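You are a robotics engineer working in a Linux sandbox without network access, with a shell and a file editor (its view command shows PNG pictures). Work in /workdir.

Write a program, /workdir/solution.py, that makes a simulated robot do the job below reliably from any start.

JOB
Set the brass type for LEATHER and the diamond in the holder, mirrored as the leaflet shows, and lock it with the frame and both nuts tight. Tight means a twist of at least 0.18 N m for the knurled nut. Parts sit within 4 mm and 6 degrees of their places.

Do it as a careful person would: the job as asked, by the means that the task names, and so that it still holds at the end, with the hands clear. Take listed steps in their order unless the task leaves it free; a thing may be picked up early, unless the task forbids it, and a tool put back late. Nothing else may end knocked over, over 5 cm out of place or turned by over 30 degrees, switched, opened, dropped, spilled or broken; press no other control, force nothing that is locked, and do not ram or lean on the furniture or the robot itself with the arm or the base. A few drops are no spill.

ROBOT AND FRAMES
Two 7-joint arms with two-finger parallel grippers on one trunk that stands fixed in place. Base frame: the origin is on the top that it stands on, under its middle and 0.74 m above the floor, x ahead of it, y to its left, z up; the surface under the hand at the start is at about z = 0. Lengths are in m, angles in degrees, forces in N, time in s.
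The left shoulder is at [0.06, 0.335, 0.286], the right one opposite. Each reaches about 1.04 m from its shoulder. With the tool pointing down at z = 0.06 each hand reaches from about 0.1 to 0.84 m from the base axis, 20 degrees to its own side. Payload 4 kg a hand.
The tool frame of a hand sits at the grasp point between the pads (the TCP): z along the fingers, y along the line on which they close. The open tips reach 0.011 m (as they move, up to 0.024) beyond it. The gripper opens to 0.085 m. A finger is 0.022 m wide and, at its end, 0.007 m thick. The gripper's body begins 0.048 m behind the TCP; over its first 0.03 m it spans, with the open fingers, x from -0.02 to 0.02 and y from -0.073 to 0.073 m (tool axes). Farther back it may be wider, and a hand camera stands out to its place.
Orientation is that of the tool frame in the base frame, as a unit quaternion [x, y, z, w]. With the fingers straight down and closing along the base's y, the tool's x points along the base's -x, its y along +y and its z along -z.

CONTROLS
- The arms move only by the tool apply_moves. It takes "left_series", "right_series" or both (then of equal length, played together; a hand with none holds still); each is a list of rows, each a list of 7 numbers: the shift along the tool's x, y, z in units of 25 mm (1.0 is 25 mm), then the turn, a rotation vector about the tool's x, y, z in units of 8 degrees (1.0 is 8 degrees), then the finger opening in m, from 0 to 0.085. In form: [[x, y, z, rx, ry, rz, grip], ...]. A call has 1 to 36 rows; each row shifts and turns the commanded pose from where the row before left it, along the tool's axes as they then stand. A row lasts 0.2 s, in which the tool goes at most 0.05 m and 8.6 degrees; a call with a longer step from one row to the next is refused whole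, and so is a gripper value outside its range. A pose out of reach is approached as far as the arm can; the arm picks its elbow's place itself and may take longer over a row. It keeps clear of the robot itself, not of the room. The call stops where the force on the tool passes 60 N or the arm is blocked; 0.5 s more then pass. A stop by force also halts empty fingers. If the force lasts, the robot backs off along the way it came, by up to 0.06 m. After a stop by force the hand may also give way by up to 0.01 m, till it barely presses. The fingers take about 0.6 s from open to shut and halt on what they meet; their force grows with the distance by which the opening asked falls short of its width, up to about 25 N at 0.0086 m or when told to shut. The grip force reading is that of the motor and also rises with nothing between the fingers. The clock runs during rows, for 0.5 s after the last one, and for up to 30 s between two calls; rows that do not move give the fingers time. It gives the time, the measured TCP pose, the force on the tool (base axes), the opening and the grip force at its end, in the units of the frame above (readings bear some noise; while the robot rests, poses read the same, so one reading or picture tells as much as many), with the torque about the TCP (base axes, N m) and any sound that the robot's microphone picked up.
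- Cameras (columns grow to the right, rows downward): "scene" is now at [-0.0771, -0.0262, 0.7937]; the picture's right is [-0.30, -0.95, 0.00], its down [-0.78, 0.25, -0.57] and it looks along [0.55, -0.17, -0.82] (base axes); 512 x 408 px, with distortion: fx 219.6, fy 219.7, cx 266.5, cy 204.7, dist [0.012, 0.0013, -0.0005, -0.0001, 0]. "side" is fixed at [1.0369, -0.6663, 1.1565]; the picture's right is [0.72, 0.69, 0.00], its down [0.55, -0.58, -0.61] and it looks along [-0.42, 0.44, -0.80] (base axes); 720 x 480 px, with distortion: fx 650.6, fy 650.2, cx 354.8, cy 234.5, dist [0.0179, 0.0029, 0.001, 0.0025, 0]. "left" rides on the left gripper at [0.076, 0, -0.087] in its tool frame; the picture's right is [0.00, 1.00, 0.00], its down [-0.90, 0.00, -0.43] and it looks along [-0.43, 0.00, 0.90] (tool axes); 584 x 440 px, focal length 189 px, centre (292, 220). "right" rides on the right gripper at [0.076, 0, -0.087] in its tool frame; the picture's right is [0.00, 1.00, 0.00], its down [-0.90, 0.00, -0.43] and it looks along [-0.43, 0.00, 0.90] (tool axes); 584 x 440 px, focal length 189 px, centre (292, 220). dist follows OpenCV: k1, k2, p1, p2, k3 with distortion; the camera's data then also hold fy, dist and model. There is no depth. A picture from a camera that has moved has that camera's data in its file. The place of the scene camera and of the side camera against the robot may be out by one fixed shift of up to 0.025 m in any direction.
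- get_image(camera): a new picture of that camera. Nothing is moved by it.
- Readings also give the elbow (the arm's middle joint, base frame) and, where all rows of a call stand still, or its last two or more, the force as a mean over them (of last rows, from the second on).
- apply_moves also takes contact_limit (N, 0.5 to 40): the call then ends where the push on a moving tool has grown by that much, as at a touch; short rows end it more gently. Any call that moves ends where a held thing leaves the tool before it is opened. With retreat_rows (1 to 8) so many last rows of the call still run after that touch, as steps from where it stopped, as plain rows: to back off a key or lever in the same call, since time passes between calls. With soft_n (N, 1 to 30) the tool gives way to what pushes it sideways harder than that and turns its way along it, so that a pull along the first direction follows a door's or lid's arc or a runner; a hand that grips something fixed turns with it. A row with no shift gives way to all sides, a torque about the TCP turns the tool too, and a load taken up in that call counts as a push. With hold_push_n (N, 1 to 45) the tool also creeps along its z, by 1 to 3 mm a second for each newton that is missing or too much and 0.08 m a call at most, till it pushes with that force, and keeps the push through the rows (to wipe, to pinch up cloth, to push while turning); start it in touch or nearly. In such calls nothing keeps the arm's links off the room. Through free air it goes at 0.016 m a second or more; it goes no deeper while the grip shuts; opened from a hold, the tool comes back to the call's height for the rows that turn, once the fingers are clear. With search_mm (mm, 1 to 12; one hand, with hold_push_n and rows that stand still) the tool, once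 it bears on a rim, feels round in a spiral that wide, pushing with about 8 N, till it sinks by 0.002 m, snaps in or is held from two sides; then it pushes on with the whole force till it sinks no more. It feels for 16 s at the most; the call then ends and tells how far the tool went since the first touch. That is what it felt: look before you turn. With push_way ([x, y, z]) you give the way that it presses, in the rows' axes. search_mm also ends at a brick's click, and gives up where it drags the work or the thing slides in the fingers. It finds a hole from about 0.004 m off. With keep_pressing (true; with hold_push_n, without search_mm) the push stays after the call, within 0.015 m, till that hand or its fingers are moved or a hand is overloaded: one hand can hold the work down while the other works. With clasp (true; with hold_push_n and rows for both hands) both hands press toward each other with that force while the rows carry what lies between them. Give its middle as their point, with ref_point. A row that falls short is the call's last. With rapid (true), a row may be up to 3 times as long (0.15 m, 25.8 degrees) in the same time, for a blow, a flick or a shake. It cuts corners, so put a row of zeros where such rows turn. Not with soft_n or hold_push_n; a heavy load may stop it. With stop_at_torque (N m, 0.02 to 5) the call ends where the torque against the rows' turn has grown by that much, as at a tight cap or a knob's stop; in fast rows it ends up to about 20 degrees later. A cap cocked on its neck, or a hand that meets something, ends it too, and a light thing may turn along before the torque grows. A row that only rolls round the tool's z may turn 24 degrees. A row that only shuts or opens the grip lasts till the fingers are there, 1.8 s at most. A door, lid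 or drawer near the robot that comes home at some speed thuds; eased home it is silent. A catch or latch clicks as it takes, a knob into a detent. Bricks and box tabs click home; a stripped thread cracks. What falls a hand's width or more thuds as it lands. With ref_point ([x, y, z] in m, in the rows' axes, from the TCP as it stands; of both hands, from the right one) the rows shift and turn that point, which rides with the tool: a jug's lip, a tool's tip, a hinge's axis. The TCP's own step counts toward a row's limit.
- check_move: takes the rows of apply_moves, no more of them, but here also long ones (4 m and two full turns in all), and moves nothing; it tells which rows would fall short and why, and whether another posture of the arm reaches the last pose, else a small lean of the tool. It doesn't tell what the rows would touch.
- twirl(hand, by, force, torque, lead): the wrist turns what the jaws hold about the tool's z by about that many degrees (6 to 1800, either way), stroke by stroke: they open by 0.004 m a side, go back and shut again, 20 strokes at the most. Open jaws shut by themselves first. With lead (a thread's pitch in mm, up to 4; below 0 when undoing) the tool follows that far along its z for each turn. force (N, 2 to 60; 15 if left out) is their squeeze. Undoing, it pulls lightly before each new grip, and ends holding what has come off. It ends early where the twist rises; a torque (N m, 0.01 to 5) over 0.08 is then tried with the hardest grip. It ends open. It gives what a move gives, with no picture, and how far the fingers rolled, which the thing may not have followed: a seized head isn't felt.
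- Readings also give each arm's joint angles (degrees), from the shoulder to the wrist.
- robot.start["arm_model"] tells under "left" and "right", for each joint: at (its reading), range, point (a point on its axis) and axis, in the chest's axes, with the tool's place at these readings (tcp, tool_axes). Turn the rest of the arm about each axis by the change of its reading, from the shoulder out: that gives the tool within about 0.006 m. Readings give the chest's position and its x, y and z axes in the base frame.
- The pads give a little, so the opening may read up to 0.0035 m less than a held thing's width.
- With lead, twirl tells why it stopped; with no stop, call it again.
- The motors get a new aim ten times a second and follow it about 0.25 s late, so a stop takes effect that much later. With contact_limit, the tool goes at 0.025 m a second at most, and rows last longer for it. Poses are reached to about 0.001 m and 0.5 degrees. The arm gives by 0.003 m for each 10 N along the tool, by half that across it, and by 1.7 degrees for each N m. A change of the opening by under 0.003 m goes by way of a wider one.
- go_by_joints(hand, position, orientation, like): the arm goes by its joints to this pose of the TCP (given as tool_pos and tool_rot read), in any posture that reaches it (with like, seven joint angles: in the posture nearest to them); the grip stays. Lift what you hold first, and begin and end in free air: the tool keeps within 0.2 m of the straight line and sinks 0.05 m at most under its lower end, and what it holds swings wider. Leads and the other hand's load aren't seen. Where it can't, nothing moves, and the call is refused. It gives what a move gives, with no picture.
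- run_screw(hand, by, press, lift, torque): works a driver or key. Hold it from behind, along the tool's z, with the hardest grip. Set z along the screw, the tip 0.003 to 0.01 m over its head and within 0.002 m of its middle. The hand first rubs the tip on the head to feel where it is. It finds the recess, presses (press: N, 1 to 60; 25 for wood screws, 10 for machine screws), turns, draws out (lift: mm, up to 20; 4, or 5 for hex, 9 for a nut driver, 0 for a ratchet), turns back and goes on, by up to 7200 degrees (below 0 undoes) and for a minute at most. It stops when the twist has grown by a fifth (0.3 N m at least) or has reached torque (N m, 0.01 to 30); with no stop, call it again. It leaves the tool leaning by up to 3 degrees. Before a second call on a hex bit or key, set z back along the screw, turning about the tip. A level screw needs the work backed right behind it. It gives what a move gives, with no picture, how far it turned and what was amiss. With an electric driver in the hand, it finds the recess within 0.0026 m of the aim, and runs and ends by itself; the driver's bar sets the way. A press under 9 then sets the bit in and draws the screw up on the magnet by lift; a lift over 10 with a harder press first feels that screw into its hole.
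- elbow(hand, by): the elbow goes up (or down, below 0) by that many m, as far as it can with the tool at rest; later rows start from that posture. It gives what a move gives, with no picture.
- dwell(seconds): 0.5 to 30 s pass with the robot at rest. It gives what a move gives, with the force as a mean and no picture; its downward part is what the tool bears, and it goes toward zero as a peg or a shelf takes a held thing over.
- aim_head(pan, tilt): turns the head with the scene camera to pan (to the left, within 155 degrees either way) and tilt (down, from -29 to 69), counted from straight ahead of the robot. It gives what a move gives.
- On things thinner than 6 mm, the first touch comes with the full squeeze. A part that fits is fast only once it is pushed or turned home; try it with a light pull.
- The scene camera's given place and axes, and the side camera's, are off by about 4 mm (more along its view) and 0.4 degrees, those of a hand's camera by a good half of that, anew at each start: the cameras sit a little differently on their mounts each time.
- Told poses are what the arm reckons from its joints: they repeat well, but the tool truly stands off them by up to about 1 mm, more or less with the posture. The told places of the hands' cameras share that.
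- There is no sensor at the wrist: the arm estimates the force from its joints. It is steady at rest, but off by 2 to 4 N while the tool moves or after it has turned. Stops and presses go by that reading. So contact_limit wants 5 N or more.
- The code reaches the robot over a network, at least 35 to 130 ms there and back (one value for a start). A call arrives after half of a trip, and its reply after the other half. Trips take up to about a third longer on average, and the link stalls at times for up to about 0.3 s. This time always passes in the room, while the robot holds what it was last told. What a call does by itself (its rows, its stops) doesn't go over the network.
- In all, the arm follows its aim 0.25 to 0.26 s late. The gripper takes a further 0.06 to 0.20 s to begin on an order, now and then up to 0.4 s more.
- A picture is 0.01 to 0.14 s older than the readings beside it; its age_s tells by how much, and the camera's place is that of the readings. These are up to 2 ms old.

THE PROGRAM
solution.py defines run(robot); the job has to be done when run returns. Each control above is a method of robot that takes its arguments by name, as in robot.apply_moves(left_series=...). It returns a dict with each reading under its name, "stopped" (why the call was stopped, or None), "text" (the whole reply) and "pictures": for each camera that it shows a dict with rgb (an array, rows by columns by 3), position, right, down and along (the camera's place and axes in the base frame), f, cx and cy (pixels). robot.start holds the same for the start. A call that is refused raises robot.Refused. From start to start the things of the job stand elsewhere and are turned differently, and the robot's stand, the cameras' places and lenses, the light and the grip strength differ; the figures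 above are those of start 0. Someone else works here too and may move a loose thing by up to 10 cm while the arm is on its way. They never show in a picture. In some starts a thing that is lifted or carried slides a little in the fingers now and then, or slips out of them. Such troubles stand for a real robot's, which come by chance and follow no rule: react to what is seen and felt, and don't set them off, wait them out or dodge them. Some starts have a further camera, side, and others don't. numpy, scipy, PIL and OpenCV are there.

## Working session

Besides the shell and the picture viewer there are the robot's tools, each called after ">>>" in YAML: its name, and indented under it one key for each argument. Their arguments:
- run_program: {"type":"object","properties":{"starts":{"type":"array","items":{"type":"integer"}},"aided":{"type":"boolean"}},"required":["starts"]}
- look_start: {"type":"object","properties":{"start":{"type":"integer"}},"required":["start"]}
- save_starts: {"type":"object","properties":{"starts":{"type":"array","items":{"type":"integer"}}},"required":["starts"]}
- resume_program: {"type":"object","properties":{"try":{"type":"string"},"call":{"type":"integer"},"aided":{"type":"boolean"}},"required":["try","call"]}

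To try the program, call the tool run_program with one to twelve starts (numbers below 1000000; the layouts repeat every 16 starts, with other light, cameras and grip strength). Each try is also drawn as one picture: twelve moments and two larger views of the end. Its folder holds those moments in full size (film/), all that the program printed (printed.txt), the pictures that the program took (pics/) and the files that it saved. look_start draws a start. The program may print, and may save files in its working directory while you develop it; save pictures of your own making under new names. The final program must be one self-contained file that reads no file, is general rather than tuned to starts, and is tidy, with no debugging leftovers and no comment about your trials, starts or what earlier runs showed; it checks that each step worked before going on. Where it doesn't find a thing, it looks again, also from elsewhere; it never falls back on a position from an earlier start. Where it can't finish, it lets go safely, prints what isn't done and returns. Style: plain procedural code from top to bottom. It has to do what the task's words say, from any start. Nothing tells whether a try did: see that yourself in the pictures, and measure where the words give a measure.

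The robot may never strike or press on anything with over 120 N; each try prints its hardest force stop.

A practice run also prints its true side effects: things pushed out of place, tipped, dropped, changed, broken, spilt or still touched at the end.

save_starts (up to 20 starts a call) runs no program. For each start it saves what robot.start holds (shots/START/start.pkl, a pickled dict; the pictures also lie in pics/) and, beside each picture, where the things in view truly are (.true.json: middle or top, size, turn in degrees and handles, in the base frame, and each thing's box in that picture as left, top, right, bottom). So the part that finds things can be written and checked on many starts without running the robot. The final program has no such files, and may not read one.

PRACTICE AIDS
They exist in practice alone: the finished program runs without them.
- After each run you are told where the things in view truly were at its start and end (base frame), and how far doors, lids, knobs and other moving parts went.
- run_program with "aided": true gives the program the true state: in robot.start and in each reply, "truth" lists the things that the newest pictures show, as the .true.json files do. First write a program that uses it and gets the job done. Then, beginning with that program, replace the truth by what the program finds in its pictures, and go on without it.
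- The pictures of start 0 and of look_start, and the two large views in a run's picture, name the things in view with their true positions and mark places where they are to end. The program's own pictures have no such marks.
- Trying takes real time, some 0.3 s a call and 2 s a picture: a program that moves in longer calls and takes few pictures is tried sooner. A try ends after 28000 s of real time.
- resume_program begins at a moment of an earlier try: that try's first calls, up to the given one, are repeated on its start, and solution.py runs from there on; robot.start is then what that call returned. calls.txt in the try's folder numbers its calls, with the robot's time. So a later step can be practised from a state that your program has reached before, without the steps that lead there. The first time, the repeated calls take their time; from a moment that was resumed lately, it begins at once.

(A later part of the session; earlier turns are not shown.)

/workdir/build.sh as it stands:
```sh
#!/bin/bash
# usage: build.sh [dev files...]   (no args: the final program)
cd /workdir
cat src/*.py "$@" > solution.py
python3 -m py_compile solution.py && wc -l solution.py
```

```bash
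cd /workdir; cat src/55_brass.py src/60_room.py src/65_looking.py
```

```text
# ---------------------------------------------------------------- fitting brass parts by their looks

COMPASS = turn(Z, np.arange(0, 360, 22.5))[:, :2, 0]


def cut_out(view, point, radius=0.03):
    """The square of a view around a point, or None where the view shows too little of it."""
    centre = project(view, point)
    size = np.abs(project(view, point + radius * np.vstack([np.eye(3), -np.eye(3)])) - centre).max()
    low = np.maximum(centre - size, 0).astype(int)
    high = np.minimum(centre + size + 1, view["rgb"].shape[1::-1]).astype(int)
    if size > 120 or (high - low).min() < size * 1.3:
        return None
    window = np.s_[low[1]:high[1], low[0]:high[0]]
    patch = {name: view[name] for name in ("pose", "f", "bend")}
    patch.update({name: materials(view)[name][window] for name in ("brass", "wood")})
    grey = cv2.GaussianBlur(view["rgb"][window][..., :2].mean(2), (0, 0), 0.5)
    return dict(patch, centre=view["centre"] - low, grey=grey * np.exp(-view["table"][2]),
                free=view["free"][window].astype(np.float32))


def render(patch, kind, pose):
    """How much of each pixel a part covers, how much its dark face, and how much its letter."""
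    rows, columns = patch["grey"].shape
    canvas = np.zeros((3 * rows, 3 * columns, 3), np.uint8)
    height = local(pose, patch["pose"][0])[2]
    shapes = [(points, paint) for points, paint, side in SHAPES[kind] if side == 0 or side * height > 0.012]
    pixels = project(patch, place(pose, np.vstack([points for points, _ in shapes])))
    pixels, done = np.round((3 * pixels + 1) * 16).astype(np.int32), 0
    for points, paint in shapes:
        cv2.fillConvexPoly(canvas, cv2.convexHull(pixels[done:done + len(points)]), paint, shift=4)
        done += len(points)
    drawn = cv2.resize(canvas, (columns, rows), interpolation=cv2.INTER_AREA).astype(np.float32) / 255
    return cv2.split(cv2.GaussianBlur(drawn, (5, 5), 0.85))


def misfit(patch, kind, pose, outline):
    """Pixel by pixel, how the patch differs from a part's outline (weighted) and face; and the part's area."""
    cover, face, letter = render(patch, kind, pose)
    errors = outline * (patch["brass"] - cover) * (1 - face) ** 2
    inner = face ** 3 * patch["free"]
    if inner.sum() > 5:
        share = letter / np.maximum(face, 0.01)
        dark, light = ((patch["grey"] * inner * part).sum() / ((inner * part).sum() + 1e-3)
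                       for part in ((1 - share) ** 4, share ** 4))
        dark = min(dark, 0.45)
        errors = errors + inner * (np.clip((patch["grey"] - dark) / max(light - dark, 0.25), -0.2, 1.2) - share)
    return (errors * patch["free"]).ravel(), ((cover if outline else face) * patch["free"]).sum()


def fit_looks(patches, kind, pose, axes, rounds=4, outline=1.0):
    """Improve a part's pose along and about some axes, rows of (shift, turn); gives it with the misfit left."""
    def moved(values):
        shift, spin = np.split(values @ axes, 2)
        return pose[0] + shift / 1000, Rotation.from_rotvec(3 * spin, degrees=True).as_matrix() @ pose[1]

    def errors(values):
        return np.concatenate([misfit(patch, kind, moved(values), outline)[0] for patch in patches])

    values, now = np.zeros(len(axes)), errors(np.zeros(len(axes)))
    for _ in range(rounds):
        slope = np.array([errors(values + step) - errors(values - step) for step in 0.35 * np.eye(len(axes))]) / 0.7
        step = np.clip(-np.linalg.solve(slope @ slope.T + 0.02 * np.eye(len(axes)), slope @ now), -1.5, 1.5)
        trials = [(errors(values + size * step), size) for size in (0.6, 1.2, 2.4)]
        better, size = min(trials, key=lambda trial: trial[0] @ trial[0])
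        if better @ better >= now @ now:
            break
        values, now = values + size * step, better
    return moved(values)


def badness(patches, kind, pose, outline=1.0):
    """The squared misfit of a part as a share of its area: near 0 where it explains the patches."""
    pairs = [misfit(patch, kind, pose, outline) for patch in patches]
    return np.mean([(errors @ errors + 3) / (area + 3) for errors, area in pairs])


def face_template(letter, yaw):
    """A type's letter and the mask of its face, as they lie on a level grid."""
    above = {"pose": (Z + 0.0115 * Z, turn(X, 180)), "f": 1 / FACE_STEP, "bend": 0, "centre": np.array([18, 18]),
             "grey": np.zeros((37, 37))}
    _, face, stroke = (layer[::-1] for layer in render(above, letter, flat_pose(0, 0, 0, yaw)))
    return stroke / np.maximum(face, 0.01), (face > 0.6).astype(np.float32)


FACE_STEP = 0.0008
FACES = {(letter, yaw): face_template(letter, yaw) for letter in TYPE_WIDTHS for yaw in range(0, 360, 10)}


def face_guesses(patches, point, floors):
    """Upright types (misfit, kind, pose, floor) whose faces are most like what shows near a point."""
    guesses = []
    for floor in floors:
        cells = level_grid(point, 0.028, FACE_STEP) + (floor + 0.0235) * Z
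        top = sum(sample(np.log(patch["grey"] + 0.25), project(patch, cells)) for patch in patches)
        for (letter, yaw), (stroke, face) in FACES.items():
            score = np.nan_to_num(cv2.matchTemplate(top - top.mean(), stroke, cv2.TM_CCOEFF_NORMED, mask=face), posinf=0)
            row, column = np.unravel_index(score.argmax(), score.shape)
            guesses.append((1 - score.max(), letter, flat_pose(*cells[row + 18, column + 18, :2], floor + 0.012, yaw), floor))
    return sorted(guesses, key=lambda guess: guess[0])


def blob_of(patch, point):
    """The pixels of the brass thing nearest to a point; None if there is none."""
    brass = (patch["brass"] * patch["free"] > 0.45).astype(np.uint8)
    count, labels, stats, centres = cv2.connectedComponentsWithStats(cv2.dilate(brass, np.ones((3, 3), np.uint8)))
    large = [label for label in range(1, count) if stats[label, cv2.CC_STAT_AREA] > brass.size / 40]
    if not large:
        return None
    label = min(large, key=lambda label: np.linalg.norm(centres[label] - project(patch, point)))
    return np.argwhere((labels == label) & (brass > 0))[:, ::-1]


def resting_guesses(patch, blob, floors):
    """Resting poses (misfit, kind, pose, floor) whose outlines are most like that of a blob."""
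    extent = (blob @ COMPASS.T).max(0) + 0.4
    guesses = []
    for kind, floor in itertools.product(("nut", "D", "L", "T", "A", "N"), floors):
        for rest in NUT_RESTS if kind == "nut" else TYPE_RESTS:
            axes = turn(Z, [0] if kind == "nut" and abs(rest[2, 2]) > 0.9 else np.arange(0, 360, 12)) @ rest
            outlines = OUTLINES[kind] @ np.swapaxes(axes, 1, 2)
            middle = on_plane(patch, blob.mean(0), floor - outlines[0, :, 2].min())
            slope = COMPASS @ (project(patch, middle + 0.001 * np.array([X, Y])) - project(patch, middle)).T * 1000
            errors = extent - (project(patch, middle + outlines) @ COMPASS.T).max(1)
            shifts = errors @ np.linalg.pinv(slope).T
            left = np.std(errors - shifts @ slope.T, axis=1) + 0.5 * np.abs(errors.mean(1))
            guesses += [(left[i], kind, (middle + np.append(shifts[i], 0), axes[i]), floor) for i in np.argsort(left)[:8]]
    return sorted(guesses, key=lambda guess: guess[0])


SLIDING = np.eye(6)[[0, 1, 5]]


def refined(patches, guesses, count, outline):
    """So many unlike guesses, each fitted to the patches: (doubt, kind, pose, floor)."""
    readings = []
    for _, kind, pose, floor in guesses:
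        if not any(kind == other[1] and floor == other[3] and angle_between(pose[1], other[2][1]) < 20 for other in readings):
            pose = fit_looks(patches, kind, pose, SLIDING, 3, outline)
            ring = pose[0] * [1, 1, 0] + disc(0.024, floor)
            wood = np.mean([sample(patch["wood"], project(patch, ring[None]), 0.5) for patch in patches])
            wrong_floor = ramp(abs(wood - (floor == BOARD_TOP)), 0.4, 0.8)
            readings.append((badness(patches, kind, pose) + 0.1 * wrong_floor, kind, pose, floor))
        if len(readings) == count:
            break
    return readings


def recognise(views, point, floors):
    """The likeliest readings (doubt, kind, pose, floor) of the brass thing near a point, the best first.

    A view in which the brass glares, and so shows much less of its colour than in the others, is left out.
    """
    patches = [patch for patch in (cut_out(view, point) for view in views) if patch]
    patches.sort(key=lambda patch: -patch["brass"].mean())
    if len(patches) > 2 and patches[2]["brass"].mean() < 0.5 * patches[0]["brass"].mean():
        patches.pop()
    blobs = [(patch, blob) for patch in patches[:2] if (blob := blob_of(patch, point)) is not None]
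    if len(patches) < 2 or not blobs:
        return []
    readings = refined(patches, face_guesses(patches, point, floors), 5, 0.0)
    if min(reading[0] for reading in readings) > 0.13:
        guesses = [guess for patch, blob in blobs for guess in resting_guesses(patch, blob, floors)[:100]]
        readings += refined(patches, sorted(guesses, key=lambda guess: badness(patches[:2], *guess[1:3])), 8, 1.0)
    return sorted(readings, key=lambda reading: reading[0])


# ---------------------------------------------------------------- the room

def room_obstacles(holder, leaflet):
    """The table, the wall behind the leaflet, the leaflet on its stand and the holder."""
    shoulder = max(local(holder, point)[1] for point in SHOULDERS.values())
    wall = max(local(holder, place(leaflet, (0, 0.19, 0)))[1], shoulder + 0.085)
    return [block(holder, (-3, -3, -1), (3, 3, 0)), block(holder, (-3, wall, 0), (3, 3, 3)),
            block((leaflet[0], leaflet[1] @ turn(X, -27)), (-0.215, -0.004, -0.01), (0.215, 0.03, 0.302)),
            block(leaflet, (-0.215, 0.13, 0), (0.215, 0.2, 0.265)),
            block(holder, (-0.158, -0.013, 0), (0.158, 0.013, 0.008)),
            block(holder, (-0.135, -0.04, 0), (0.135, 0.04, 0.01)),
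            block(holder, (-0.125, -0.024, 0), (0.125, 0.024, 0.031))] + [
        rod(place(holder, (x, 0, 0.03)), place(holder, (x, 0, 0.047)), 0.003) for x in STUDS]


def find_holder_and_leaflet(views):
    """The poses of the holder, its y toward the leaflet, and of the leaflet's lower edge; None if they do not show."""
    score, x, y, yaw = match_pattern(views, HOLDER_PATTERN, (0.45, 0), 0.5, 0.006, range(0, 180, 6))
    if score < 0.6:
        return None
    _, x, y, yaw = match_pattern(views, HOLDER_PATTERN, (x, y), 0.02, 0.002, yaw + np.arange(-6, 7))
    yaws = [yaw + side + skew for side in (0, 180) for skew in range(-20, 21, 4)]
    score, *leaflet = match_pattern(views, LEAFLET_PATTERN, (x, y), 0.45, 0.006, yaws)
    if score < 0.6:
        return None
    leaflet = flat_pose(*leaflet[:2], 0, leaflet[2])
    return flat_pose(x, y, 0, yaw + 180 * (local(flat_pose(x, y, 0, yaw), leaflet[0])[1] < 0)), leaflet


# ---------------------------------------------------------------- looking for things

# The heights at which a loose frame may lie, and those at which the holder and what is in it may bear a part.
FRAME_HEIGHTS = (0.0235, 0.0115, 0.0025, 0.0345, 0.0505)
HOLDER_FLOORS = (0.0, 0.010, 0.024, 0.031, 0.037, 0.048)
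WORK_AREA = np.array([0.62, 0.35])
# Ways to look at a place: the tool's lean and the slant of the line of sight.
LOOKING_LEANS = ((0, 0), (20, 10), (35, 22), (45, 30), (55, 38))


def look(job, hand, opening=None):
    """A view from a hand's camera, with the fingers left out."""
    view = make_view(job.robot.get_image(camera=hand)["pictures"][hand], job.camera_error[hand])
    view["tool"] = compose(view["told"], inverse(CAMERA_MOUNT))
    fingers = [place(view["tool"], hull) for hull in hand_hulls(opening or job.reading[hand + "_width"])]
    view["free"] = ~hull_mask(view, fingers, 2 if job.camera_error[hand].any() else 7)
    view["table"] = table_colour(view, job.table.get(hand, table_colour(view)))
    job.table.setdefault(hand, view["table"])
    return view


def camera_at(point, axes):
    """The pose of a tool with given axes whose camera is at a point."""
    return point - axes @ CAMERA_MOUNT[0], axes


def calibrate(job, hand):
    """Learn from the holder how a hand's camera sits on its mount, and where that arm finds the holder."""
    views = []
    for height in (0.272, 0.31):
        for yaw, along in ((90, 0.06), (90, -0.06), (0, 0.05), (-90, 0)):
            tools = [(abs(skew) / 20, job.holder[1] @ tool_down(yaw + skew)) for skew in (0, -20, 20, -40, 40)]
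            middle = place(job.holder, (along, 0, height))
            if go_to_best(job, hand, [(cost, [camera_at(middle + 0.015 * axes[:, 0], axes)]) for cost, axes in tools]):
                views.append(look(job, hand))
        if len(views) >= 3:
            holder, error, share = fit_camera(views, job.holder)
            if share > 0.6:
                job.holder_for[hand], job.camera_error[hand] = holder, error
                return True
    return False


def look_down(job, point, height, spread=0.0):
    """Views of a point from above, by whichever hand gets there: one, or three from places so far around."""
    choices = []
    for yaw, (lean, slant) in itertools.product(range(0, 360, 30), LOOKING_LEANS):
        sight = turn(Z, yaw) @ turn(Y, -slant) @ Z
        middle = camera_at(point + (height + 0.02 * bool(lean)) * sight / sight[2], tool_down(yaw, lean))
        around = turn(Z, yaw + (180 if lean else 0) + np.array([-110, 0, 110])) @ (spread * X)
        for size in (1.0, 0.6) if spread else (0.0,):
            poses = [shifted(middle, size * shift) for shift in around]
            choices.append((lean / 20 - 6 * size, poses if spread else poses[:1]))
    for hand in job.hands:
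        poses = go_to_best(job, hand, choices)
        if poses:
            if job.grip[hand] < WIDE_OPEN:
                set_grip(job, hand, WIDE_OPEN)
            return [look(job, hand)] + [look(job, hand) for pose in poses[1:] if glide(job, hand, pose)]
    return []


def note_spots(job, view):
    """Add to the job's spots the places where a view shows brass that no known thing explains."""
    known = [place(part.pose, OUTLINES[part.kind]) for part in job.parts if not part.held]
    known.append(place(job.leaflet, corners((-0.23, 0.23), (-0.01, 0.01), (0.01, 0.31)) @ turn(X, -27).T))
    brass = (materials(view)["brass"] > 0.5) & view["free"] & ~hull_mask(view, known, 4)
    joined = cv2.morphologyEx(brass.astype(np.uint8), cv2.MORPH_CLOSE, np.ones((7, 7), np.uint8))
    _, _, stats, centres = cv2.connectedComponentsWithStats(joined)
    for area, centre in zip(stats[1:, cv2.CC_STAT_AREA], centres[1:]):
        point = on_plane(view, centre, 0.016)
        size = area * (local(view["pose"], point)[2] / view["f"]) ** 2
        steep = unit(view["pose"][0] - point)[2] > 0.6
        fresh = all(np.linalg.norm(point - other) > 0.03 for other in job.spots + job.dismissed)
        on_table = (np.abs(local(job.holder, point)[:2]) < WORK_AREA).all()
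        on_leaflet = abs(local(job.leaflet, point)[0]) < 0.23 and local(job.leaflet, point)[1] > 0
        if 5e-5 < size < 2e-3 and steep and fresh and on_table and not on_leaflet:
            job.spots.append(point)


def find_boards(job):
    """The wooden boards that show in the overview, as obstacles."""
    cells, boards = level_grid(job.holder[0], 0.7, 0.003), []
    wood = top_view(job.overview, "wood", BOARD_TOP, cells)[0] > 0.5
    wood &= (np.abs(local(job.holder, cells)[..., :2]) > [0.16, 0.06]).any(-1)
    wood = cv2.morphologyEx(wood.astype(np.uint8), cv2.MORPH_OPEN, np.ones((5, 5), np.uint8))
    count, labels = cv2.connectedComponents(cv2.dilate(wood, np.ones((25, 25), np.uint8)))
    for label in range(1, count):
        (x, y), size, yaw = cv2.minAreaRect(cells[(labels == label) & (wood > 0), :2].astype(np.float32))
        if 0.1 < min(size) and max(size) < 0.3:
            half = np.array(size) / 2 + 0.003
            boards.append(block(flat_pose(x, y, 0, yaw), (*-half, 0), (*half, BOARD_TOP - 0.001)))
    return boards


def survey(job):
    """Look over the whole table from above, each time from other places, and note what may be a part."""
    draw = np.random.default_rng(job.surveys)
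    scatter = 0.05 * min(job.surveys, 1)
    job.surveys, job.overview, job.dismissed = job.surveys + 1, [], []
    for x, y in ((-0.42, 0.12), (-0.42, -0.14), (-0.14, -0.14), (0.14, -0.14), (0.4, -0.14), (0.4, 0.12), (0.14, 0.1),
                 (-0.14, 0.1)):
        point = place(job.holder, (x, y, 0)) + draw.uniform(-scatter, scatter, 3) * [1, 1, 0]
        job.overview += look_down(job, point, 0.3)
    job.boards = find_boards(job) or job.boards
    for view in job.overview:
        note_spots(job, view)


def new_part(kind, pose, doubt):
    return SimpleNamespace(kind=kind, pose=pose, doubt=doubt, held=False, set=False)


def identify(job, point):
    """Look closely at a spot and add the brass part that is there, if any, to the job's parts."""
    views = look_down(job, point, 0.155, spread=0.08)
    floors = HOLDER_FLOORS if (np.abs(local(job.holder, point)[:2]) < [0.145, 0.05]).all() else (0.0, BOARD_TOP)
    known = [place(part.pose, OUTLINES[part.kind]) for part in job.parts
             if part.kind != "frame" and (part.set or np.linalg.norm(part.pose[0] - point) > 0.02)]
    for view in views:
        view["free"] &= ~hull_mask(view, known, 1) | hull_mask(view, [point + disc(0.008, 0)], 0)
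    readings = recognise(views, point, floors)
    if readings and readings[0][0] < 0.3:
        doubt, kind, pose, _ = readings[0]
        if all(np.linalg.norm(part.pose[0] - pose[0]) > 0.012 for part in job.parts):
            job.parts.append(new_part(kind, pose, doubt))
        return
    job.dismissed.append(point)


def identify_all(job):
    """Identify all noted spots, the nearest first."""
    while job.spots:
        here = tool_pose(job, job.hands[0])[0]
        job.spots.sort(key=lambda point: -np.linalg.norm(point - here))
        identify(job, job.spots.pop())


def fit_frame(views, x, y, yaw):
    """The frame's pose near a place, level or else lying aslant on something, and the share of its edges that agree."""
    def fitted(height, slant, freedoms):
        guess = search_edges(views[0], changed(flat_pose(x, y, height, yaw), [4], slant), FRAME_EDGES, 10)
        return fit_edges(views, guess, FRAME_EDGES, freedoms, (4, 3, 2, 1.5))

    level = max((fitted(height, 0, ON_THE_LEVEL) for height in FRAME_HEIGHTS), key=lambda fit: fit[1])
    if level[1] > 0.85:
        return level
    aslant = max((fitted(height, slant, ANY_WAY) for height in (0.012, 0.026, 0.04) for slant in (-12, -4, 4, 12)),
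                 key=lambda fit: fit[1])
    return aslant if aslant[1] > level[1] + 0.1 else level


def find_frame(job, views):
    """Add the locking frame to the job's parts if it shows in the views and bears a closer look."""
    score, x, y, yaw = match_pattern(views, FRAME_PATTERN, job.holder[0], 0.55, 0.006, range(0, 180, 5))
    close = look_down(job, np.array([x, y, 0]), 0.22, spread=0.06) if score > 0.4 else []
    if close:
        pose, share = fit_frame(close, *match_pattern(close, FRAME_PATTERN, (x, y), 0.04, 0.002, yaw + np.arange(-8, 9))[1:])
        if share > 0.5:
            job.parts.append(new_part("frame", pose, 1 - share))
            if abs(pose[0][2] - FRAME_HEIGHTS[0]) < 0.002 and pose[1][2, 2] > 0.9995:
                job.room += [block(pose, (x - 0.008, -0.04, -0.02), (x + 0.008, 0.04, -0.0025)) for x in (-0.065, 0.065)]
```

```bash
cd /workdir; cat src/70_grasps.py src/80_handling.py
```

```text
# ---------------------------------------------------------------- choosing how to take a part and where to put it

HOVER, PAD_HALF, FINGER_PLAY = 0.055, 0.011, 0.018
GRIP_MIDDLES = {"nut": 0.0055 * Z, "frame": 0 * Z}


def is_upright(part):
    return part.pose[1][2, 2] > (0.9 if part.kind == "frame" else 0.95)


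def make_grasp(part, axes, ends=(), turned=None, spare=0.002, along=0.0):
    """The grasp of a part by a tool with given axes: the pads go deep, but spare some height above its underside.

    Ends are further limits for the pads, as (direction, distance) in the part's frame; turned is how the part
    will stand when put down; along shifts the grasp along the part's x.
    """
    inner, outline = part.pose[1].T @ axes, OUTLINES[part.kind]
    width, ends = np.ptp(outline @ inner[:, 1]), list(ends)
    if part.kind in TYPE_WIDTHS and abs(inner[1, 1]) > 0.9:
        width = BODY_DEPTH
        ends.append((-Z, 0.0035))
    for stance in [part.pose[1]] + ([] if turned is None else [turned]):
        down = -Z if part.kind == "frame" else -stance[2]
        ends.append((down, (outline @ down).max() - spare))
    tips = GRIP_MIDDLES.get(part.kind, 0.003 * Z) + 0.009 * inner[:, 2] + along * X
    for direction, distance in ends:
        tips = tips - direction * max(tips @ direction + PAD_HALF * abs(inner[:, 0] @ direction) - distance, 0)
    tool = tips - tip_reach(width) * inner[:, 2], inner
    return SimpleNamespace(hold=inverse(tool), width=width, opening=np.ptp(outline @ inner[:, 1]) + FINGER_PLAY, turned=turned)


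def closing_yaws(part):
    """The tool's yaws at which the pads lie against a part's faces; for a lying part, those across its z come first."""
    axes = part.pose[1]
    if abs(axes[2, 2]) < 0.7:
        return np.degrees(np.arctan2(axes[1, 2], axes[0, 2])) + np.array([0, 180, 90, 270])
    return yaw_of(axes) + np.arange(0, 360, 20 if part.kind == "nut" else 90)


def frame_grasps(part, shifts):
    """Grasps across the frame, each with its cost, at some distances from its middle."""
    return [(abs(lean) / 40 + (side / 5) ** 2 + 40 * abs(along) + 500 * spare,
             make_grasp(part, part.pose[1] @ turn(Z, yaw) @ turn(X, side) @ tool_down(0, lean), spare=spare, along=along))
            for yaw in (0, 180) for lean in (0, -15, 15, 25, 35, 42, 50) for side in (0, 4, -4, 8, -8)
            for spare in (-0.002, 0.0012) for along in shifts]


def setting_grasps(part):
    """Grasps, each with its cost, with which an upright part can go straight to its seat."""
    if not is_upright(part):
        return []
    if part.kind == "frame":
        return frame_grasps(part, [0])
    if part.kind == "nut":
        return [(0, make_grasp(part, tool_down(yaw), [(-Z, 0)])) for yaw in closing_yaws(part)]
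    ends = [(-Z, 0.001), (X, TYPE_WIDTHS[part.kind] / 2 - 0.001)]
    return [(0, make_grasp(part, tool_down(yaw), ends)) for yaw in closing_yaws(part)[::2]]


def turning_grasps(part):
    """Grasps with which a part that is not upright is turned toward upright, about the line between the pads."""
    if is_upright(part):
        return []
    grasps = []
    yaws = closing_yaws(part)[:2] if abs(part.pose[1][2, 2]) < 0.7 else closing_yaws(part)
    for yaw, share, low in itertools.product(yaws, (1.0, 0.9), (-40, -33, -26)):
        face = turn(Z, -yaw) @ part.pose[1][:, 2]
        tilt = np.degrees(np.arctan2(face[0], face[2]))
        for step in share * np.array([-90, 90] if abs(tilt) > 150 else [np.clip(tilt, -92, 92)]):
            lean, later = (low, low + step) if step > 0 else (low - step, low)
            turned = tool_down(yaw, later) @ tool_down(yaw, lean).T @ part.pose[1]
            grasps.append((20 * (1 - share), make_grasp(part, tool_down(yaw, lean), turned=turned)))
    return grasps


def moving_grasps(part):
    """Grasps with which a part is only moved to a handier place; the shallow ones keep above a board's edge."""
    if part.kind == "frame":
        return frame_grasps(part, [0, -0.015, 0.015, -0.03, 0.03])
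    return [(abs(lean) / 30 + abs(side) / 5 + 400 * spare,
             make_grasp(part, turn(Z, yaw) @ turn(X, side) @ tool_down(0, lean), spare=spare))
            for yaw in closing_yaws(part) for lean in (0, 15, -15, -25, -35, 30, 40, 50, 60) for side in (0, 10, -10)
            for spare in ([0.002] if is_upright(part) else [0.002, 0.0095])]


def tool_for(pose, hold):
    return compose(pose, inverse(hold))


def above(tool, distance=HOVER):
    """A tool's pose drawn back from a grasp, halfway between upward and backward."""
    return shifted(tool, distance * unit(Z - tool[1][:, 2]))


def reach_for(job, hand, tool, opening, obstacles):
    """The (cost, joint angles) from which the open hand goes straight to a grasp, or None."""
    balls, way = hand_balls(opening), np.array([above(tool, share * HOVER)[0] for share in (0, 0.2, 0.5, 1)])
    gap = hand_gaps((way, tool[1]), balls, obstacles[1:]).min()
    if gap < 0.001 or place(tool, balls[:, :3])[:, 2].min() < 0 or hand_gaps(tool, balls[-5:], obstacles) < 0.004:
        return None
    found = best_posture(hand, joints_of(job, hand), [above(tool), tool], obstacles)
    return found and (found[0] + 1.5 * ramp(gap, 0.008, 0.001), found[1])


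def takeable(job, part, grasps):
    """Those of the grasps that some hand can make: (cost, hand, grasp, joint angles above it), the best first."""
    found = []
    for hand in job.hands:
        obstacles = obstacles_for(job, hand, part)
        for cost, grasp in grasps:
            reach = reach_for(job, hand, tool_for(part.pose, grasp.hold), grasp.opening, obstacles)
            if reach:
                found.append((cost + reach[0] + 3 * (hand != job.hands[0]), hand, grasp, reach[1]))
    return sorted(found, key=lambda choice: choice[0])


def approach(hand, now, grasp, goals, obstacles):
    """The best (pose, joint angles above it) of some (cost, pose) to which a held part can be brought, or None."""
    found = []
    for cost, pose in goals:
        tool = tool_for(pose, grasp.hold)
        posture = best_posture(hand, now, [shifted(tool, HOVER * Z), tool], obstacles)
        found += [(cost + posture[0] + abs(posture[1][6]) / 100, pose, posture[1])] if posture else []
    return min(found, key=lambda each: each[0])[1:] if found else None


def seat_goals(job, hand, kind, seat):
    """The poses in which a part may go into its seat; some parts are the same either way round."""
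    yaws = {"nut": range(0, 360, 30), "frame": (0, 180), "H": (0, 180), "D": (0, 180)}.get(kind, (0,))
    return [(0, compose(job.holder_for[hand], changed(seat, [5], yaw))) for yaw in yaws]


def resting_goals(job, part, grasp, obstacles):
    """Poses on the bare table near the holder in which a held part can be put down for a new grasp."""
    stance = np.eye(3) if is_upright(part) else part.pose[1] if grasp.turned is None else grasp.turned
    outline, goals = OUTLINES[part.kind], []
    body = np.c_[np.linspace(outline.min(0), outline.max(0), 7) * X, np.full(7, 0.045)]
    balls = hand_balls(grasp.opening)
    for x, y in itertools.product((0, -0.06, 0.06, -0.12, 0.12, -0.2), (-0.11, -0.16, -0.21, 0.1)):
        middle = place(job.holder, (x, y, -(outline @ stance[2]).min()))
        for yaw in range(0, 360, 30):
            pose = middle, turn(Z, yaw) @ stance
            if hand_gaps(pose, body, obstacles[1:]) > 0 and hand_gaps(tool_for(pose, grasp.hold), balls, obstacles[1:]) > 0.01:
                goals.append((2 * np.hypot(x, y), pose))
        if len(goals) > 50:
            break
    return goals


def plan(job, part, seat, skip):
    """How to take a part and where to bring it: to its seat, or else upright, or else just to a handier place.

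    So many of the best grasps as skip says are tried last.
    """
    for grasps_for in (setting_grasps, turning_grasps, moving_grasps):
        grasps, to_seat = grasps_for(part), grasps_for is setting_grasps
        choices = takeable(job, part, grasps)
        first = skip % max(len(choices), 1)
        for _, hand, grasp, joints in (choices[first:] + choices[:first])[:12]:
            obstacles = obstacles_for(job, hand, part)
            goals = seat_goals(job, hand, part.kind, seat) if to_seat else resting_goals(job, part, grasp, obstacles)
            end = approach(hand, joints, grasp, goals, obstacles)
            if end:
                return SimpleNamespace(hand=hand, grasp=grasp, start=joints, goal=end[0], end=end[1], to_seat=to_seat)
    return None


# ---------------------------------------------------------------- taking, carrying and setting a part

TOUCH, TIGHT = 9, 0.2
# How far above its seat a part is still clear of all, and how far above it the hand may be once it has gone in.
CLEAR_HEIGHTS = {**dict.fromkeys(TYPE_WIDTHS, 0.013), "frame": 0.024, "nut": 0.021}
SEATED_HEIGHTS = {**dict.fromkeys(TYPE_WIDTHS, 0.0045), "frame": 0.0055, "nut": 0.0105}


def look_again(job, part, point, far=True):
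    """Forget where a part was and look for it at a point, or if it may be far from there, all around it."""
    job.parts = [other for other in job.parts if other is not part]
    if part.kind == "frame":
        find_frame(job, look_down(job, point * [1, 1, 0], 0.3))
    elif far:
        for view in look_down(job, point * [1, 1, 0], 0.3):
            note_spots(job, view)
        identify_all(job)
    else:
        identify(job, point)


def sighted(job, hand, kind, pose, outline=1.0):
    """A part's pose as it shows from just above; None if it is not about there."""
    view = look(job, hand)
    if kind == "frame":
        seen, share = fit_edges([view], search_edges(view, pose, FRAME_EDGES, 6), FRAME_EDGES, ON_THE_LEVEL)
        return seen if share > 0.45 else None
    patches = [cut_out(view, pose[0])]
    seen = fit_looks(patches, kind, pose, SLIDING[:2] if kind == "nut" else SLIDING, 6, outline)
    return seen if badness(patches, kind, seen, outline) < 0.3 and np.linalg.norm(seen[0] - pose[0]) < 0.006 else None


def take(job, part, way):
    """Go to a part, make sure of its place, grip it and lift it; True if it hangs in the hand."""
    hand, grasp = way.hand, way.grasp
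    set_grip(job, hand, grasp.opening)
    if not go(job, hand, way.start):
        return False
    pose = sighted(job, hand, part.kind, part.pose)
    if pose:
        part.pose, tool = pose, tool_for(pose, grasp.hold)
        glide(job, hand, above(tool, 0.03))
        if press_toward(job, hand, tool, 0.005) < 0.003:
            part.held = abs(set_grip(job, hand, 0) - grasp.width) < (0.003 if way.to_seat else 0.009)
        if not part.held:
            set_grip(job, hand, grasp.opening)
        glide(job, hand, above(tool), 0.01)
    if part.held and still_holds(job, hand, part):
        ends = max(OUTLINES[part.kind][:, 0].max() - 0.017, 0) * np.outer(np.linspace(-1, 1, 9), X)
        job.load[hand] = np.c_[place(grasp.hold, ends), np.full(9, 0.024)]
        return True
    if pose:
        glide(job, hand, above(tool))
    look_again(job, part, part.pose[0])
    return False


def still_holds(job, hand, part):
    """Feel whether a part is still between the fingers."""
    if part.held and set_grip(job, hand, 0) < 0.006:
        print(f"The {NAMES[part.kind]} slipped out of the fingers.")
        part.held, job.load[hand] = False, NO_LOAD
    return part.held


def press_toward(job, hand, pose, step, beyond=0.0):
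    """Move gently to a pose, or so far below it, until something bears the hand; gives how far from it the hand ends.

    The force reading is unsteady, so a touch counts only once the next try gets no further.
    """
    distance = np.inf
    for _ in range(4):
        free = glide(job, hand, shifted(pose, -beyond * Z), step, contact_limit=TOUCH)
        before, distance = distance, np.linalg.norm(tool_pose(job, hand)[0] - pose[0])
        if free or distance < 0.002 or distance > before - 0.001:
            break
    return distance


def let_go(job, hand, part, opening):
    set_grip(job, hand, opening)
    part.held, job.load[hand] = False, NO_LOAD
    glide(job, hand, shifted(job.aim[hand], HOVER * Z))


def put_down(job, hand, part, grasp, pose):
    """Put the held part down at a pose that it hangs over, and see how it has come to rest."""
    tool = tool_for(pose, grasp.hold)
    if press_toward(job, hand, shifted(tool, 0.02 * Z), 0.01) < 0.003:
        press_toward(job, hand, tool, 0.002, beyond=0.005)
    let_go(job, hand, part, grasp.opening)
    look_again(job, part, pose[0], far=False)


def put_aside(job, hand, part, grasp):
    """Bring the held part to a free place on the table, or else straight down; look for it if it has slipped out."""
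    if still_holds(job, hand, part):
        obstacles = obstacles_for(job, hand)
        end = approach(hand, joints_of(job, hand), grasp, resting_goals(job, part, grasp, obstacles), obstacles)
        arrived = end and travel(job, hand, end[1])
        if still_holds(job, hand, part):
            hanging = compose(job.aim[hand], grasp.hold)
            below = shifted(hanging, -place(hanging, OUTLINES[part.kind])[:, 2].min() * Z)
            put_down(job, hand, part, grasp, end[0] if arrived else below)
            return
    look_again(job, part, (part.pose[0] + tool_pose(job, hand)[0]) / 2)


def insert(job, hand, part, tool):
    """Lower the held part into its seat, feeling for the way in; True if it went in, else it is lifted again.

    A type comes down beside its place and slides up to its neighbour.
    """
    clear, seated, along = CLEAR_HEIGHTS[part.kind], SEATED_HEIGHTS[part.kind], job.holder[1][:, 0]
    aside = -0.005 * along * (part.kind in TYPE_WIDTHS)

    def height():
        return tool_pose(job, hand)[0][2] - tool[0][2]

    glide(job, hand, shifted(tool, aside + (clear + 0.02) * Z))
    if press_toward(job, hand, shifted(tool, aside + clear * Z), 0.005) < 0.003 and still_holds(job, hand, part):
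        press_toward(job, hand, shifted(tool, clear * Z), 0.003)
        press_toward(job, hand, tool, 0.002, beyond=0.004)
        for _ in range(3):
            if height() > seated and still_holds(job, hand, part):
                reply = job.robot.apply_moves(**{hand + "_series": [[0] * 7] * 2}, hold_push_n=10, search_mm=4,
                                              push_way=(-job.aim[hand][1][2]).tolist())
                take_reading(job, hand, reply, None)
                if aside.any() and height() < seated:
                    press_toward(job, hand, shifted(job.aim[hand], along * (along @ (tool[0] - job.aim[hand][0]))), 0.002)
        if height() < seated and still_holds(job, hand, part):
            return True
    glide(job, hand, shifted(job.aim[hand], (HOVER - height()) * Z), 0.005)
    return False


def tighten(job, hand):
    """Run the nut in the hand down its stud; True once it has gone down and then twice withstood the twist.

    At the end it is twisted as hard as the pads can.
    """
    rolled = stops = 0
    for _ in range(8):
        if rolled < 3200 and (stops < 2 or rolled < 1400):
            take_reading(job, hand, job.robot.twirl(hand=hand, by=720, lead=1, torque=TIGHT), None)
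            rolled += job.reading["fingers rolled"]
            stops = stops + 1 if "torque asked" in (job.reading["stopped"] or "") else 0
    for _ in range(2):
        if take_reading(job, hand, job.robot.twirl(hand=hand, by=30, torque=2 * TIGHT), None):
            break
    return stops >= 2 and rolled >= 1400


def leave_in_seat(job, hand, part, grasp, pose):
    """Let go of a part that has gone into its seat, a nut once it is tight, and see where it stays."""
    tight = part.kind == "nut" and tighten(job, hand)
    let_go(job, hand, part, grasp.width + 0.012)
    part.pose = pose if tight else sighted(job, hand, part.kind, pose, 0.0)
    if part.pose and part.kind == "nut" and not tight:
        job.amiss.append("tightening a nut")
    if not part.pose or not sits_in(part.pose, pose):
        look_again(job, part, pose[0], far=False)


def sits_in(pose, seat):
    return np.linalg.norm(pose[0] - seat[0]) < 0.0035 and angle_between(pose[1], seat[1]) < 5


def bring(job, part, seat, skip):
    """One go at taking a part to its seat, or to where it can be gripped better; True if it got there."""
    way = plan(job, part, seat, skip)
    if not way or not take(job, part, way):
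        return False
    hand, grasp = way.hand, way.grasp
    if travel(job, hand, way.end) and still_holds(job, hand, part):
        if not way.to_seat:
            put_down(job, hand, part, grasp, way.goal)
            return True
        if insert(job, hand, part, tool_for(way.goal, grasp.hold)):
            leave_in_seat(job, hand, part, grasp, way.goal)
            return True
    put_aside(job, hand, part, grasp)
    return False
```

```bash
cd /workdir; cat src/90_main.py dev/hook.py; cat dev/env.py; cat sub.py
```

```text
# ---------------------------------------------------------------- the job

def start_job(robot):
    job = SimpleNamespace(robot=robot, reading=robot.start, parts=[], spots=[], dismissed=[], overview=[], surveys=0,
                          boards=[], amiss=[], table={}, holder_for={}, parking=None, load=dict.fromkeys(HANDS, NO_LOAD),
                          grip=dict.fromkeys(HANDS, WIDE_OPEN), camera_error=dict.fromkeys(HANDS, np.zeros(6)))
    job.aim = {hand: tool_pose(job, hand) for hand in HANDS}
    return job


def find_room(job):
    """Find the holder and the leaflet, turning the head if the first pictures do not show them; True if found."""
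    pictures = [(name, job.robot.start["pictures"][name]) for name in ("scene", "left", "right")]
    views = []
    for pan in (0, 35, -35, 70, -70, None):
        for name, picture in pictures:
            views.append(make_view(picture))
            if name in HANDS:
                fingers = [place(job.aim[name], hull) for hull in hand_hulls(WIDE_OPEN)]
                views[-1]["free"] = ~hull_mask(views[-1], fingers, 7)
            views[-1]["table"] = table_colour(views[-1], table_colour(views[-1]))
        found = find_holder_and_leaflet(views)
        if found:
            job.holder, job.leaflet = found
            job.room = room_obstacles(*found)
            job.parking = {hand: parking_posture(hand, job.room) for hand in HANDS}
            job.hands = sorted(HANDS, key=lambda hand: local(job.holder, SHOULDERS[hand])[1])
            return True
        if pan is not None:
            job.reading = job.robot.aim_head(pan=pan, tilt=55)
            pictures = [("scene", job.robot.get_image(camera="scene")["pictures"]["scene"])]
    return False


def prepare(job):
    """Find the fixed things and make the hands' cameras ready; True if at least one hand can work."""
    if not find_room(job):
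        return False
    for hand in job.hands[::-1]:
        if calibrate(job, hand):
            job.holder = job.holder_for[hand]
            job.room = room_obstacles(job.holder, job.leaflet)
    job.hands = [hand for hand in job.hands if hand in job.holder_for]
    return bool(job.hands)


def search(job):
    """Look over the table for the parts that are not known yet."""
    survey(job)
    if all(part.kind != "frame" for part in job.parts):
        find_frame(job, job.overview)
    identify_all(job)


def part_for(job, kind):
    """The loose part that is most surely of a kind; failing an upright type, a lying one of about its width."""
    loose = [part for part in job.parts if not part.set]
    sure = [part for part in loose if part.kind == kind and (is_upright(part) or kind not in TYPE_WIDTHS)]
    if sure or kind not in TYPE_WIDTHS:
        return min(sure, key=lambda part: part.doubt, default=None)
    lying = [part for part in loose if part.kind in TYPE_WIDTHS and not is_upright(part)]
    return min(lying, key=lambda part: abs(TYPE_WIDTHS[part.kind] - TYPE_WIDTHS[kind]), default=None)


def fill_seat(job, kind, seat):
    """Find a part of a kind and set it, in as many goes as that takes; True once it is seen to sit."""
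    goals = [goal for hand in job.hands for _, goal in seat_goals(job, hand, kind, seat)]
    failures = searches = 0
    for _ in range(20):
        part = part_for(job, kind)
        if part:
            failures += not bring(job, part, seat, failures // 2)
        elif searches < 3:
            searches += 1
            search(job)
        for part in job.parts:
            if part.kind == kind and any(sits_in(part.pose, goal) for goal in goals):
                part.set = True
                return True
    return False


def run(robot):
    job = start_job(robot)
    if not prepare(job):
        print("Nothing is done: the holder and the leaflet were not found.")
        return
    left = seats()
    while left and fill_seat(job, *left[0]):
        left.pop(0)
    for hand in job.hands:
        park(job, hand)
    job.amiss += ["setting the " + NAMES[kind] for kind, _ in left]
    print("Not done: " + ", ".join(job.amiss) if job.amiss else "Done: the type is set and locked.")


import pickle as _pickle, time as _time, builtins as _b, traceback as _tb
np.set_printoptions(precision=3,suppress=True,linewidth=200)
_LOG=open('log.txt','w');_S=SimpleNamespace(job=None,n=0,truth={},depth=0)
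def _f(x):
    if isinstance(x,(float,np.floating)): return '0' if abs(x)<1e-6 else f'{x:.3g}' if abs(x)<100 else f'{x:.0f}'
    if isinstance(x,np.ndarray): return '['+' '.join(_f(float(v)) for v in x.ravel())+']'
    if isinstance(x,(list,tuple)): return '('+' '.join(_f(v) for v in x)+')'
    return str(x)
def log(*a):
    _LOG.write(f"{_S.job.reading['time_s'] if _S.job else 0:.0f} "+' '.join(_f(x) for x in a)+'\n');_LOG.flush()
def print(*a):
    log('PRINT',*a)
    if 'done' in str(a[0]).lower(): _b.print(*a)
def rel(a,b):
    d=compose(inverse(a),b);return np.r_[d[0]*1000,Rotation.from_matrix(d[1]).as_rotvec(degrees=True)].round(1)
def kind_of(n):
    return n.split()[1].upper() if n.startswith('letter') else {'diamond type':'D','knurled nut':'nut','locking frame':'frame'}.get(n,n)
def mm(p): return (np.asarray(p)*1000).round(1)
def near_truth(p):
    c=[t for t in _S.truth if kind_of(t['name']) in OUTLINES and 'centre' in t]
    if not c: return ''
    t=min(c,key=lambda t:np.linalg.norm(t['centre']-p));return (kind_of(t['name']),'off',mm(t['centre']-p),t['yaw'],t.get('tilt'))
class _Robot:
    def __init__(s,r): s.r=r;s.start=r.start;s.Refused=r.Refused
    def __getattr__(s,name):
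        def call(**k):
            try: r=getattr(s.r,name)(**k)
            except s.Refused as e: log('refused',name,str(e)[:150]);raise
            _S.n+=1
            if name=='get_image': _S.truth=r.get('truth',[]);_S.pic=r['pictures']
            elif r.get('stopped') and 'contact_limit' not in k and name!='twirl' and 'search_mm' not in k: log('STOPPED',r['time_s'],name,r['stopped'][:70],[mm(r[h+'_tool_pos']) for h in HANDS])
            if 'search_mm' in k: log('SEARCH',[l for l in r['text'].split('\n') if not l.startswith(('left','right','chest','head','time'))][:2])
            if name=='twirl': log('twirl',k['by'],k.get('torque'),r.get('fingers rolled'),str(r['stopped'])[:40])
            if 'sound' in r or 'heard' in r.get('text',''): log('SOUND',[l for l in r['text'].split('\n') if 'sound' in l or 'heard' in l])
            return r
        return call
def _wrap(name,after):
    f=globals()[name]
    def g(*a,**k):
        t=_time.process_time();r=f(*a,**k);after(r,_time.process_time()-t,*a,**k);return r
    globals()[name]=g
_sj=start_job
def start_job(robot):
    _S.job=_sj(_Robot(robot));return _S.job
def _saw(v,dt,job,hand,opening=None):
    v['n']=_S.n;p=dict(_S.pic[hand]);p['rgb']=cv2.imencode('.png',p['rgb'],[cv2.IMWRITE_PNG_COMPRESSION,1])[1]
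    _pickle.dump(dict(pic=p,hand=hand,err=job.camera_error[hand],width=opening or job.reading[hand+'_width'],table=v['table'],truth=_S.truth),open(f'w{_S.n:04d}.pkl','wb'))
_wrap('look',_saw)
_wrap('fit_camera',lambda r,dt,views,h:log('fit_camera',len(views),rel(h,r[0]),r[1],r[2],'cpu',dt))
_wrap('survey',lambda r,dt,job:log('survey',[v['n'] for v in job.overview],[mm(s[:2]).round() for s in job.spots]))
_wrap('recognise',lambda r,dt,views,p,*a:log('recognise',[v['n'] for v in views],mm(p),[(x[1],round(float(x[0]),3),x[3],round(yaw_of(x[2][1])),round(x[2][1][2,2],1)) for x in r[:3]],near_truth(r[0][2][0] if r else p),'cpu',dt))
_wrap('find_frame',lambda r,dt,job,v:log('find_frame',_S.n,[(mm(p.pose[0]),yaw_of(p.pose[1]),p.doubt,near_truth(p.pose[0])) for p in job.parts if p.kind=='frame'],'cpu',dt))
_wrap('travel',lambda r,dt,job,hand,goal:r or log('TRAVEL FAILED',hand,joints_of(job,hand),goal))
_wrap('look_down',lambda r,dt,job,p,*a,**k:r or log('NO VIEW',mm(p)))
def _before(name,before):
    f=globals()[name]
    def g(*a,**k):
        before(*a,**k);return f(*a,**k)
    globals()[name]=g
def _lean(R): return round(float(np.degrees(np.arcsin(R[2,0]))))
_wrap('plan',lambda w,dt,job,part,seat,skip:log('== plan',part.kind,mm(part.pose[0]),'skip',skip,w and (w.hand,'seat' if w.to_seat else 'turn' if w.grasp.turned is not None else 'move','lean',_lean(tool_for(part.pose,w.grasp.hold)[1]),'to',mm(w.goal[0])),'cpu',dt))
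_wrap('badness',lambda r,dt,*a:setattr(_S,'bad',r))
_wrap('fit_edges',lambda r,dt,*a:setattr(_S,'bad',r[1]))
_wrap('sighted',lambda r,dt,job,hand,kind,pose,outline=1:log('sighted',_S.n,kind,'seat' if outline==0 else '',rel(pose,r) if r else 'NONE',_S.bad,near_truth((r or pose)[0])))
_wrap('take',lambda r,dt,job,part,way:r or log('TAKE FAILED'))
_wrap('press_toward',lambda r,dt,job,hand,tool,step,beyond=0:(beyond or r>.002) and log('press',mm(tool_pose(job,hand)[0]-tool[0]),beyond,'stop' if job.reading['stopped'] else '',job.reading[hand+'_wrist_force'],'w',job.reading[hand+'_width']*1000,job.reading[hand+'_finger_force']))
_wrap('insert',lambda r,dt,job,hand,part,tool:log('insert','ok' if r else 'FAILED',mm(tool_pose(job,hand)[0]-tool[0])))
_before('put_aside',lambda job,*a:log('PUT ASIDE'))
_before('look_again',lambda job,part,p,far=True:log('LOOK AGAIN' if far else 'look at',part.kind,mm(p)))
def _tight(r,dt,job,hand):
    look(job,hand);log('tighten' if r else 'NOT TIGHT',near_truth(tool_pose(job,hand)[0]-0.024*Z))
_wrap('tighten',_tight)
_wrap('fit_frame',lambda r,dt,V,*a:log('fit_frame',[v['n'] for v in V],a,mm(r[0][0]),yaw_of(r[0][1]),'tilt',np.degrees(np.arccos(min(r[0][1][2,2],1))),r[1],near_truth(r[0][0]),'cpu',dt))
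_wrap('prepare',lambda r,dt,job:r and log('holder',mm(job.holder[0]),yaw_of(job.holder[1]),job.hands))
_run=run
def run(robot):
    try: _run(robot)
    except Exception: log(_tb.format_exc());raise
    log('end cpu',_time.process_time(),'calls',_S.n)
import sys,glob,pickle,os,time
sys.path.insert(0,'/workdir');sys.path.insert(0,'/workdir/dev')
from PIL import Image
for _f in sorted(glob.glob('/workdir/src/*.py')): exec(compile(open(_f).read(),_f,'exec'))
np.set_printoptions(precision=3,suppress=True,linewidth=170)
def pic(f):
    r=pickle.load(open(f,'rb'));return list(r['pictures'].values())[0]
def start_views(s):
    st=pickle.load(open(f'/workdir/shots/{s}/start.pkl','rb'));V={}
    for k,p in st['pictures'].items():
        v=make_view(p)
        if k in HANDS:
            tool=np.array(st[k+'_tool_pos']),Rotation.from_quat(st[k+'_tool_rot']).as_matrix()
            v['free']=~hull_mask(v,[place(tool,c) for c in hand_hulls(0.085)],7)
        v['table']=table_colour(v,table_colour(v));V[k]=v
    return st,V
def save(im,f='/tmp/m0.png'): Image.fromarray(np.clip(im,0,255).astype(np.uint8)).save(f)
def grid(ims,n):
    ims=list(ims)+[np.zeros_like(ims[0])]*(-len(ims)%n)
    return np.vstack([np.hstack(ims[i:i+n]) for i in range(0,len(ims),n)])
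ERR0=np.array([2.21,.71,-1.65,-0.025,.225,.04])
def ortho(v,pose,w,h,res):
    u=(np.arange(w)-(w-1)/2)*res;t=-(np.arange(h)-(h-1)/2)*res
    P=place(pose,np.stack(np.meshgrid(u,t,[0.]),-1)[:,:,0]);uv=project(v,P).astype(np.float32)
    return cv2.remap(v['rgb'],uv[...,0],uv[...,1],cv2.INTER_CUBIC)

def hview(f,err=np.zeros(6),w=0.085):
    r=pickle.load(open(f,'rb'));k,p=list(r['pictures'].items())[0];v=make_view(p,err)
    if 'reading' in r: w=r['reading'][k+'_width'];v['reading']=r['reading']
    v['tool']=compose(v['told'],inverse(CAMERA_MOUNT))
    v['free']=~hull_mask(v,[place(v['tool'],c) for c in hand_hulls(w)],6 if not np.any(err) else 2)
    v['table']=table_colour(v,table_colour(v));return v
def dots(v,pix,k=2,im=None,col=(255,0,0)):
    if im is None: im=cv2.resize(v['rgb'],None,fx=k,fy=k,interpolation=cv2.INTER_CUBIC)
    for u,w in (np.asarray(pix).reshape(-1,2)+.5)*k:
        if 0<=u<im.shape[1] and 0<=w<im.shape[0]: im[int(w),int(u)]=col
    return im
def rview(f,width=None):
    r=pickle.load(open(f,'rb'));k,p=list(r['pictures'].items())[0];v=make_view(p,r['err']);v['reading']=r['reading'];v['truth']=r.get('truth');v['hand']=k
    v['tool']=compose(v['told'],inverse(CAMERA_MOUNT))
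    v['free']=~hull_mask(v,[place(v['tool'],c) for c in hand_hulls(width or r['reading'][k+'_width'])],2)
    v['table']=table_colour(v,table_colour(v));return v
def crop(v,x0=252,x1=332,y0=215,y1=305,k=3): return cv2.resize(v['rgb'][y0:y1,x0:x1][::-1,::-1],None,fx=k,fy=k,interpolation=cv2.INTER_CUBIC)
def wview(run,n):
    r=pickle.load(open(glob.glob(f'/workdir/runs/{run}*/w{n:04d}.pkl')[0],'rb'));p=dict(r['pic']);p['rgb']=cv2.imdecode(p['rgb'],1)
    v=make_view(p,r['err']);v['tool']=compose(v['told'],inverse(CAMERA_MOUNT));v['truth']=r['truth'];v['hand']=r['hand'];v['n']=n;v['width']=r['width']
    v['free']=~hull_mask(v,[place(v['tool'],c) for c in hand_hulls(r['width'])],2 if r['err'].any() else 7);v['table']=r['table'];return v
def zoom(v,p,r=0.03,n=160,img=None):
    c=project(v,np.array(p));s=np.abs(project(v,np.array(p)+r*np.eye(3))-c).max()
    M=np.array([[2*s/n,0,c[0]-s],[0,2*s/n,c[1]-s]]);return cv2.warpAffine(v['rgb'] if img is None else img,M,(n,n),flags=cv2.INTER_CUBIC|cv2.WARP_INVERSE_MAP)[::-1,::-1]
import re
def cases(runs):
    out=[]
    for f in sorted(sum([glob.glob(f'/workdir/runs/{r}*/log.txt') for r in runs],[])):
        run=f.split('/')[-2]
        for l in open(f):
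            m=re.match(r'\d+ recognise \(([\d ]+)()\) \[(\S+) (\S+) (\S+)\]',l)
            if m:
                V=[wview(run,int(n)) for n in m[1].split()];p=np.array([float(m[i]) for i in (3,4,5)])/1000
                T=[t for v in V for t in v['truth'] if 'centre' in t and kind_of(t['name']) in SHAPES and np.linalg.norm(t['centre'][:2]-p[:2])<0.025]
                out.append((run,V,p,T[0] if T else None))
    return out
def kind_of(n):
    return n.split()[1].upper() if n.startswith('letter') else {'diamond type':'D','knurled nut':'nut','locking frame':'frame'}.get(n,n)
def sub(f,a,b,n=1):
    f=f if '/' in f else [x for x in __import__('glob').glob('/workdir/src/*.py') if f in x][0]
    s=open(f).read();assert a in s,(f,a);open(f,'w').write(s.replace(a,b,n))
def cut(f,a,b,new):
    "replace from a up to (not including) b"
    f=f if '/' in f else [x for x in __import__('glob').glob('/workdir/src/*.py') if f in x][0]
    s=open(f).read();i=s.index(a);j=s.index(b,i+1) if b else len(s);open(f,'w').write(s[:i]+new+s[j:])
```

```bash
cd /workdir; ./build.sh dev/hook.py
```

```text
1554 solution.py
```

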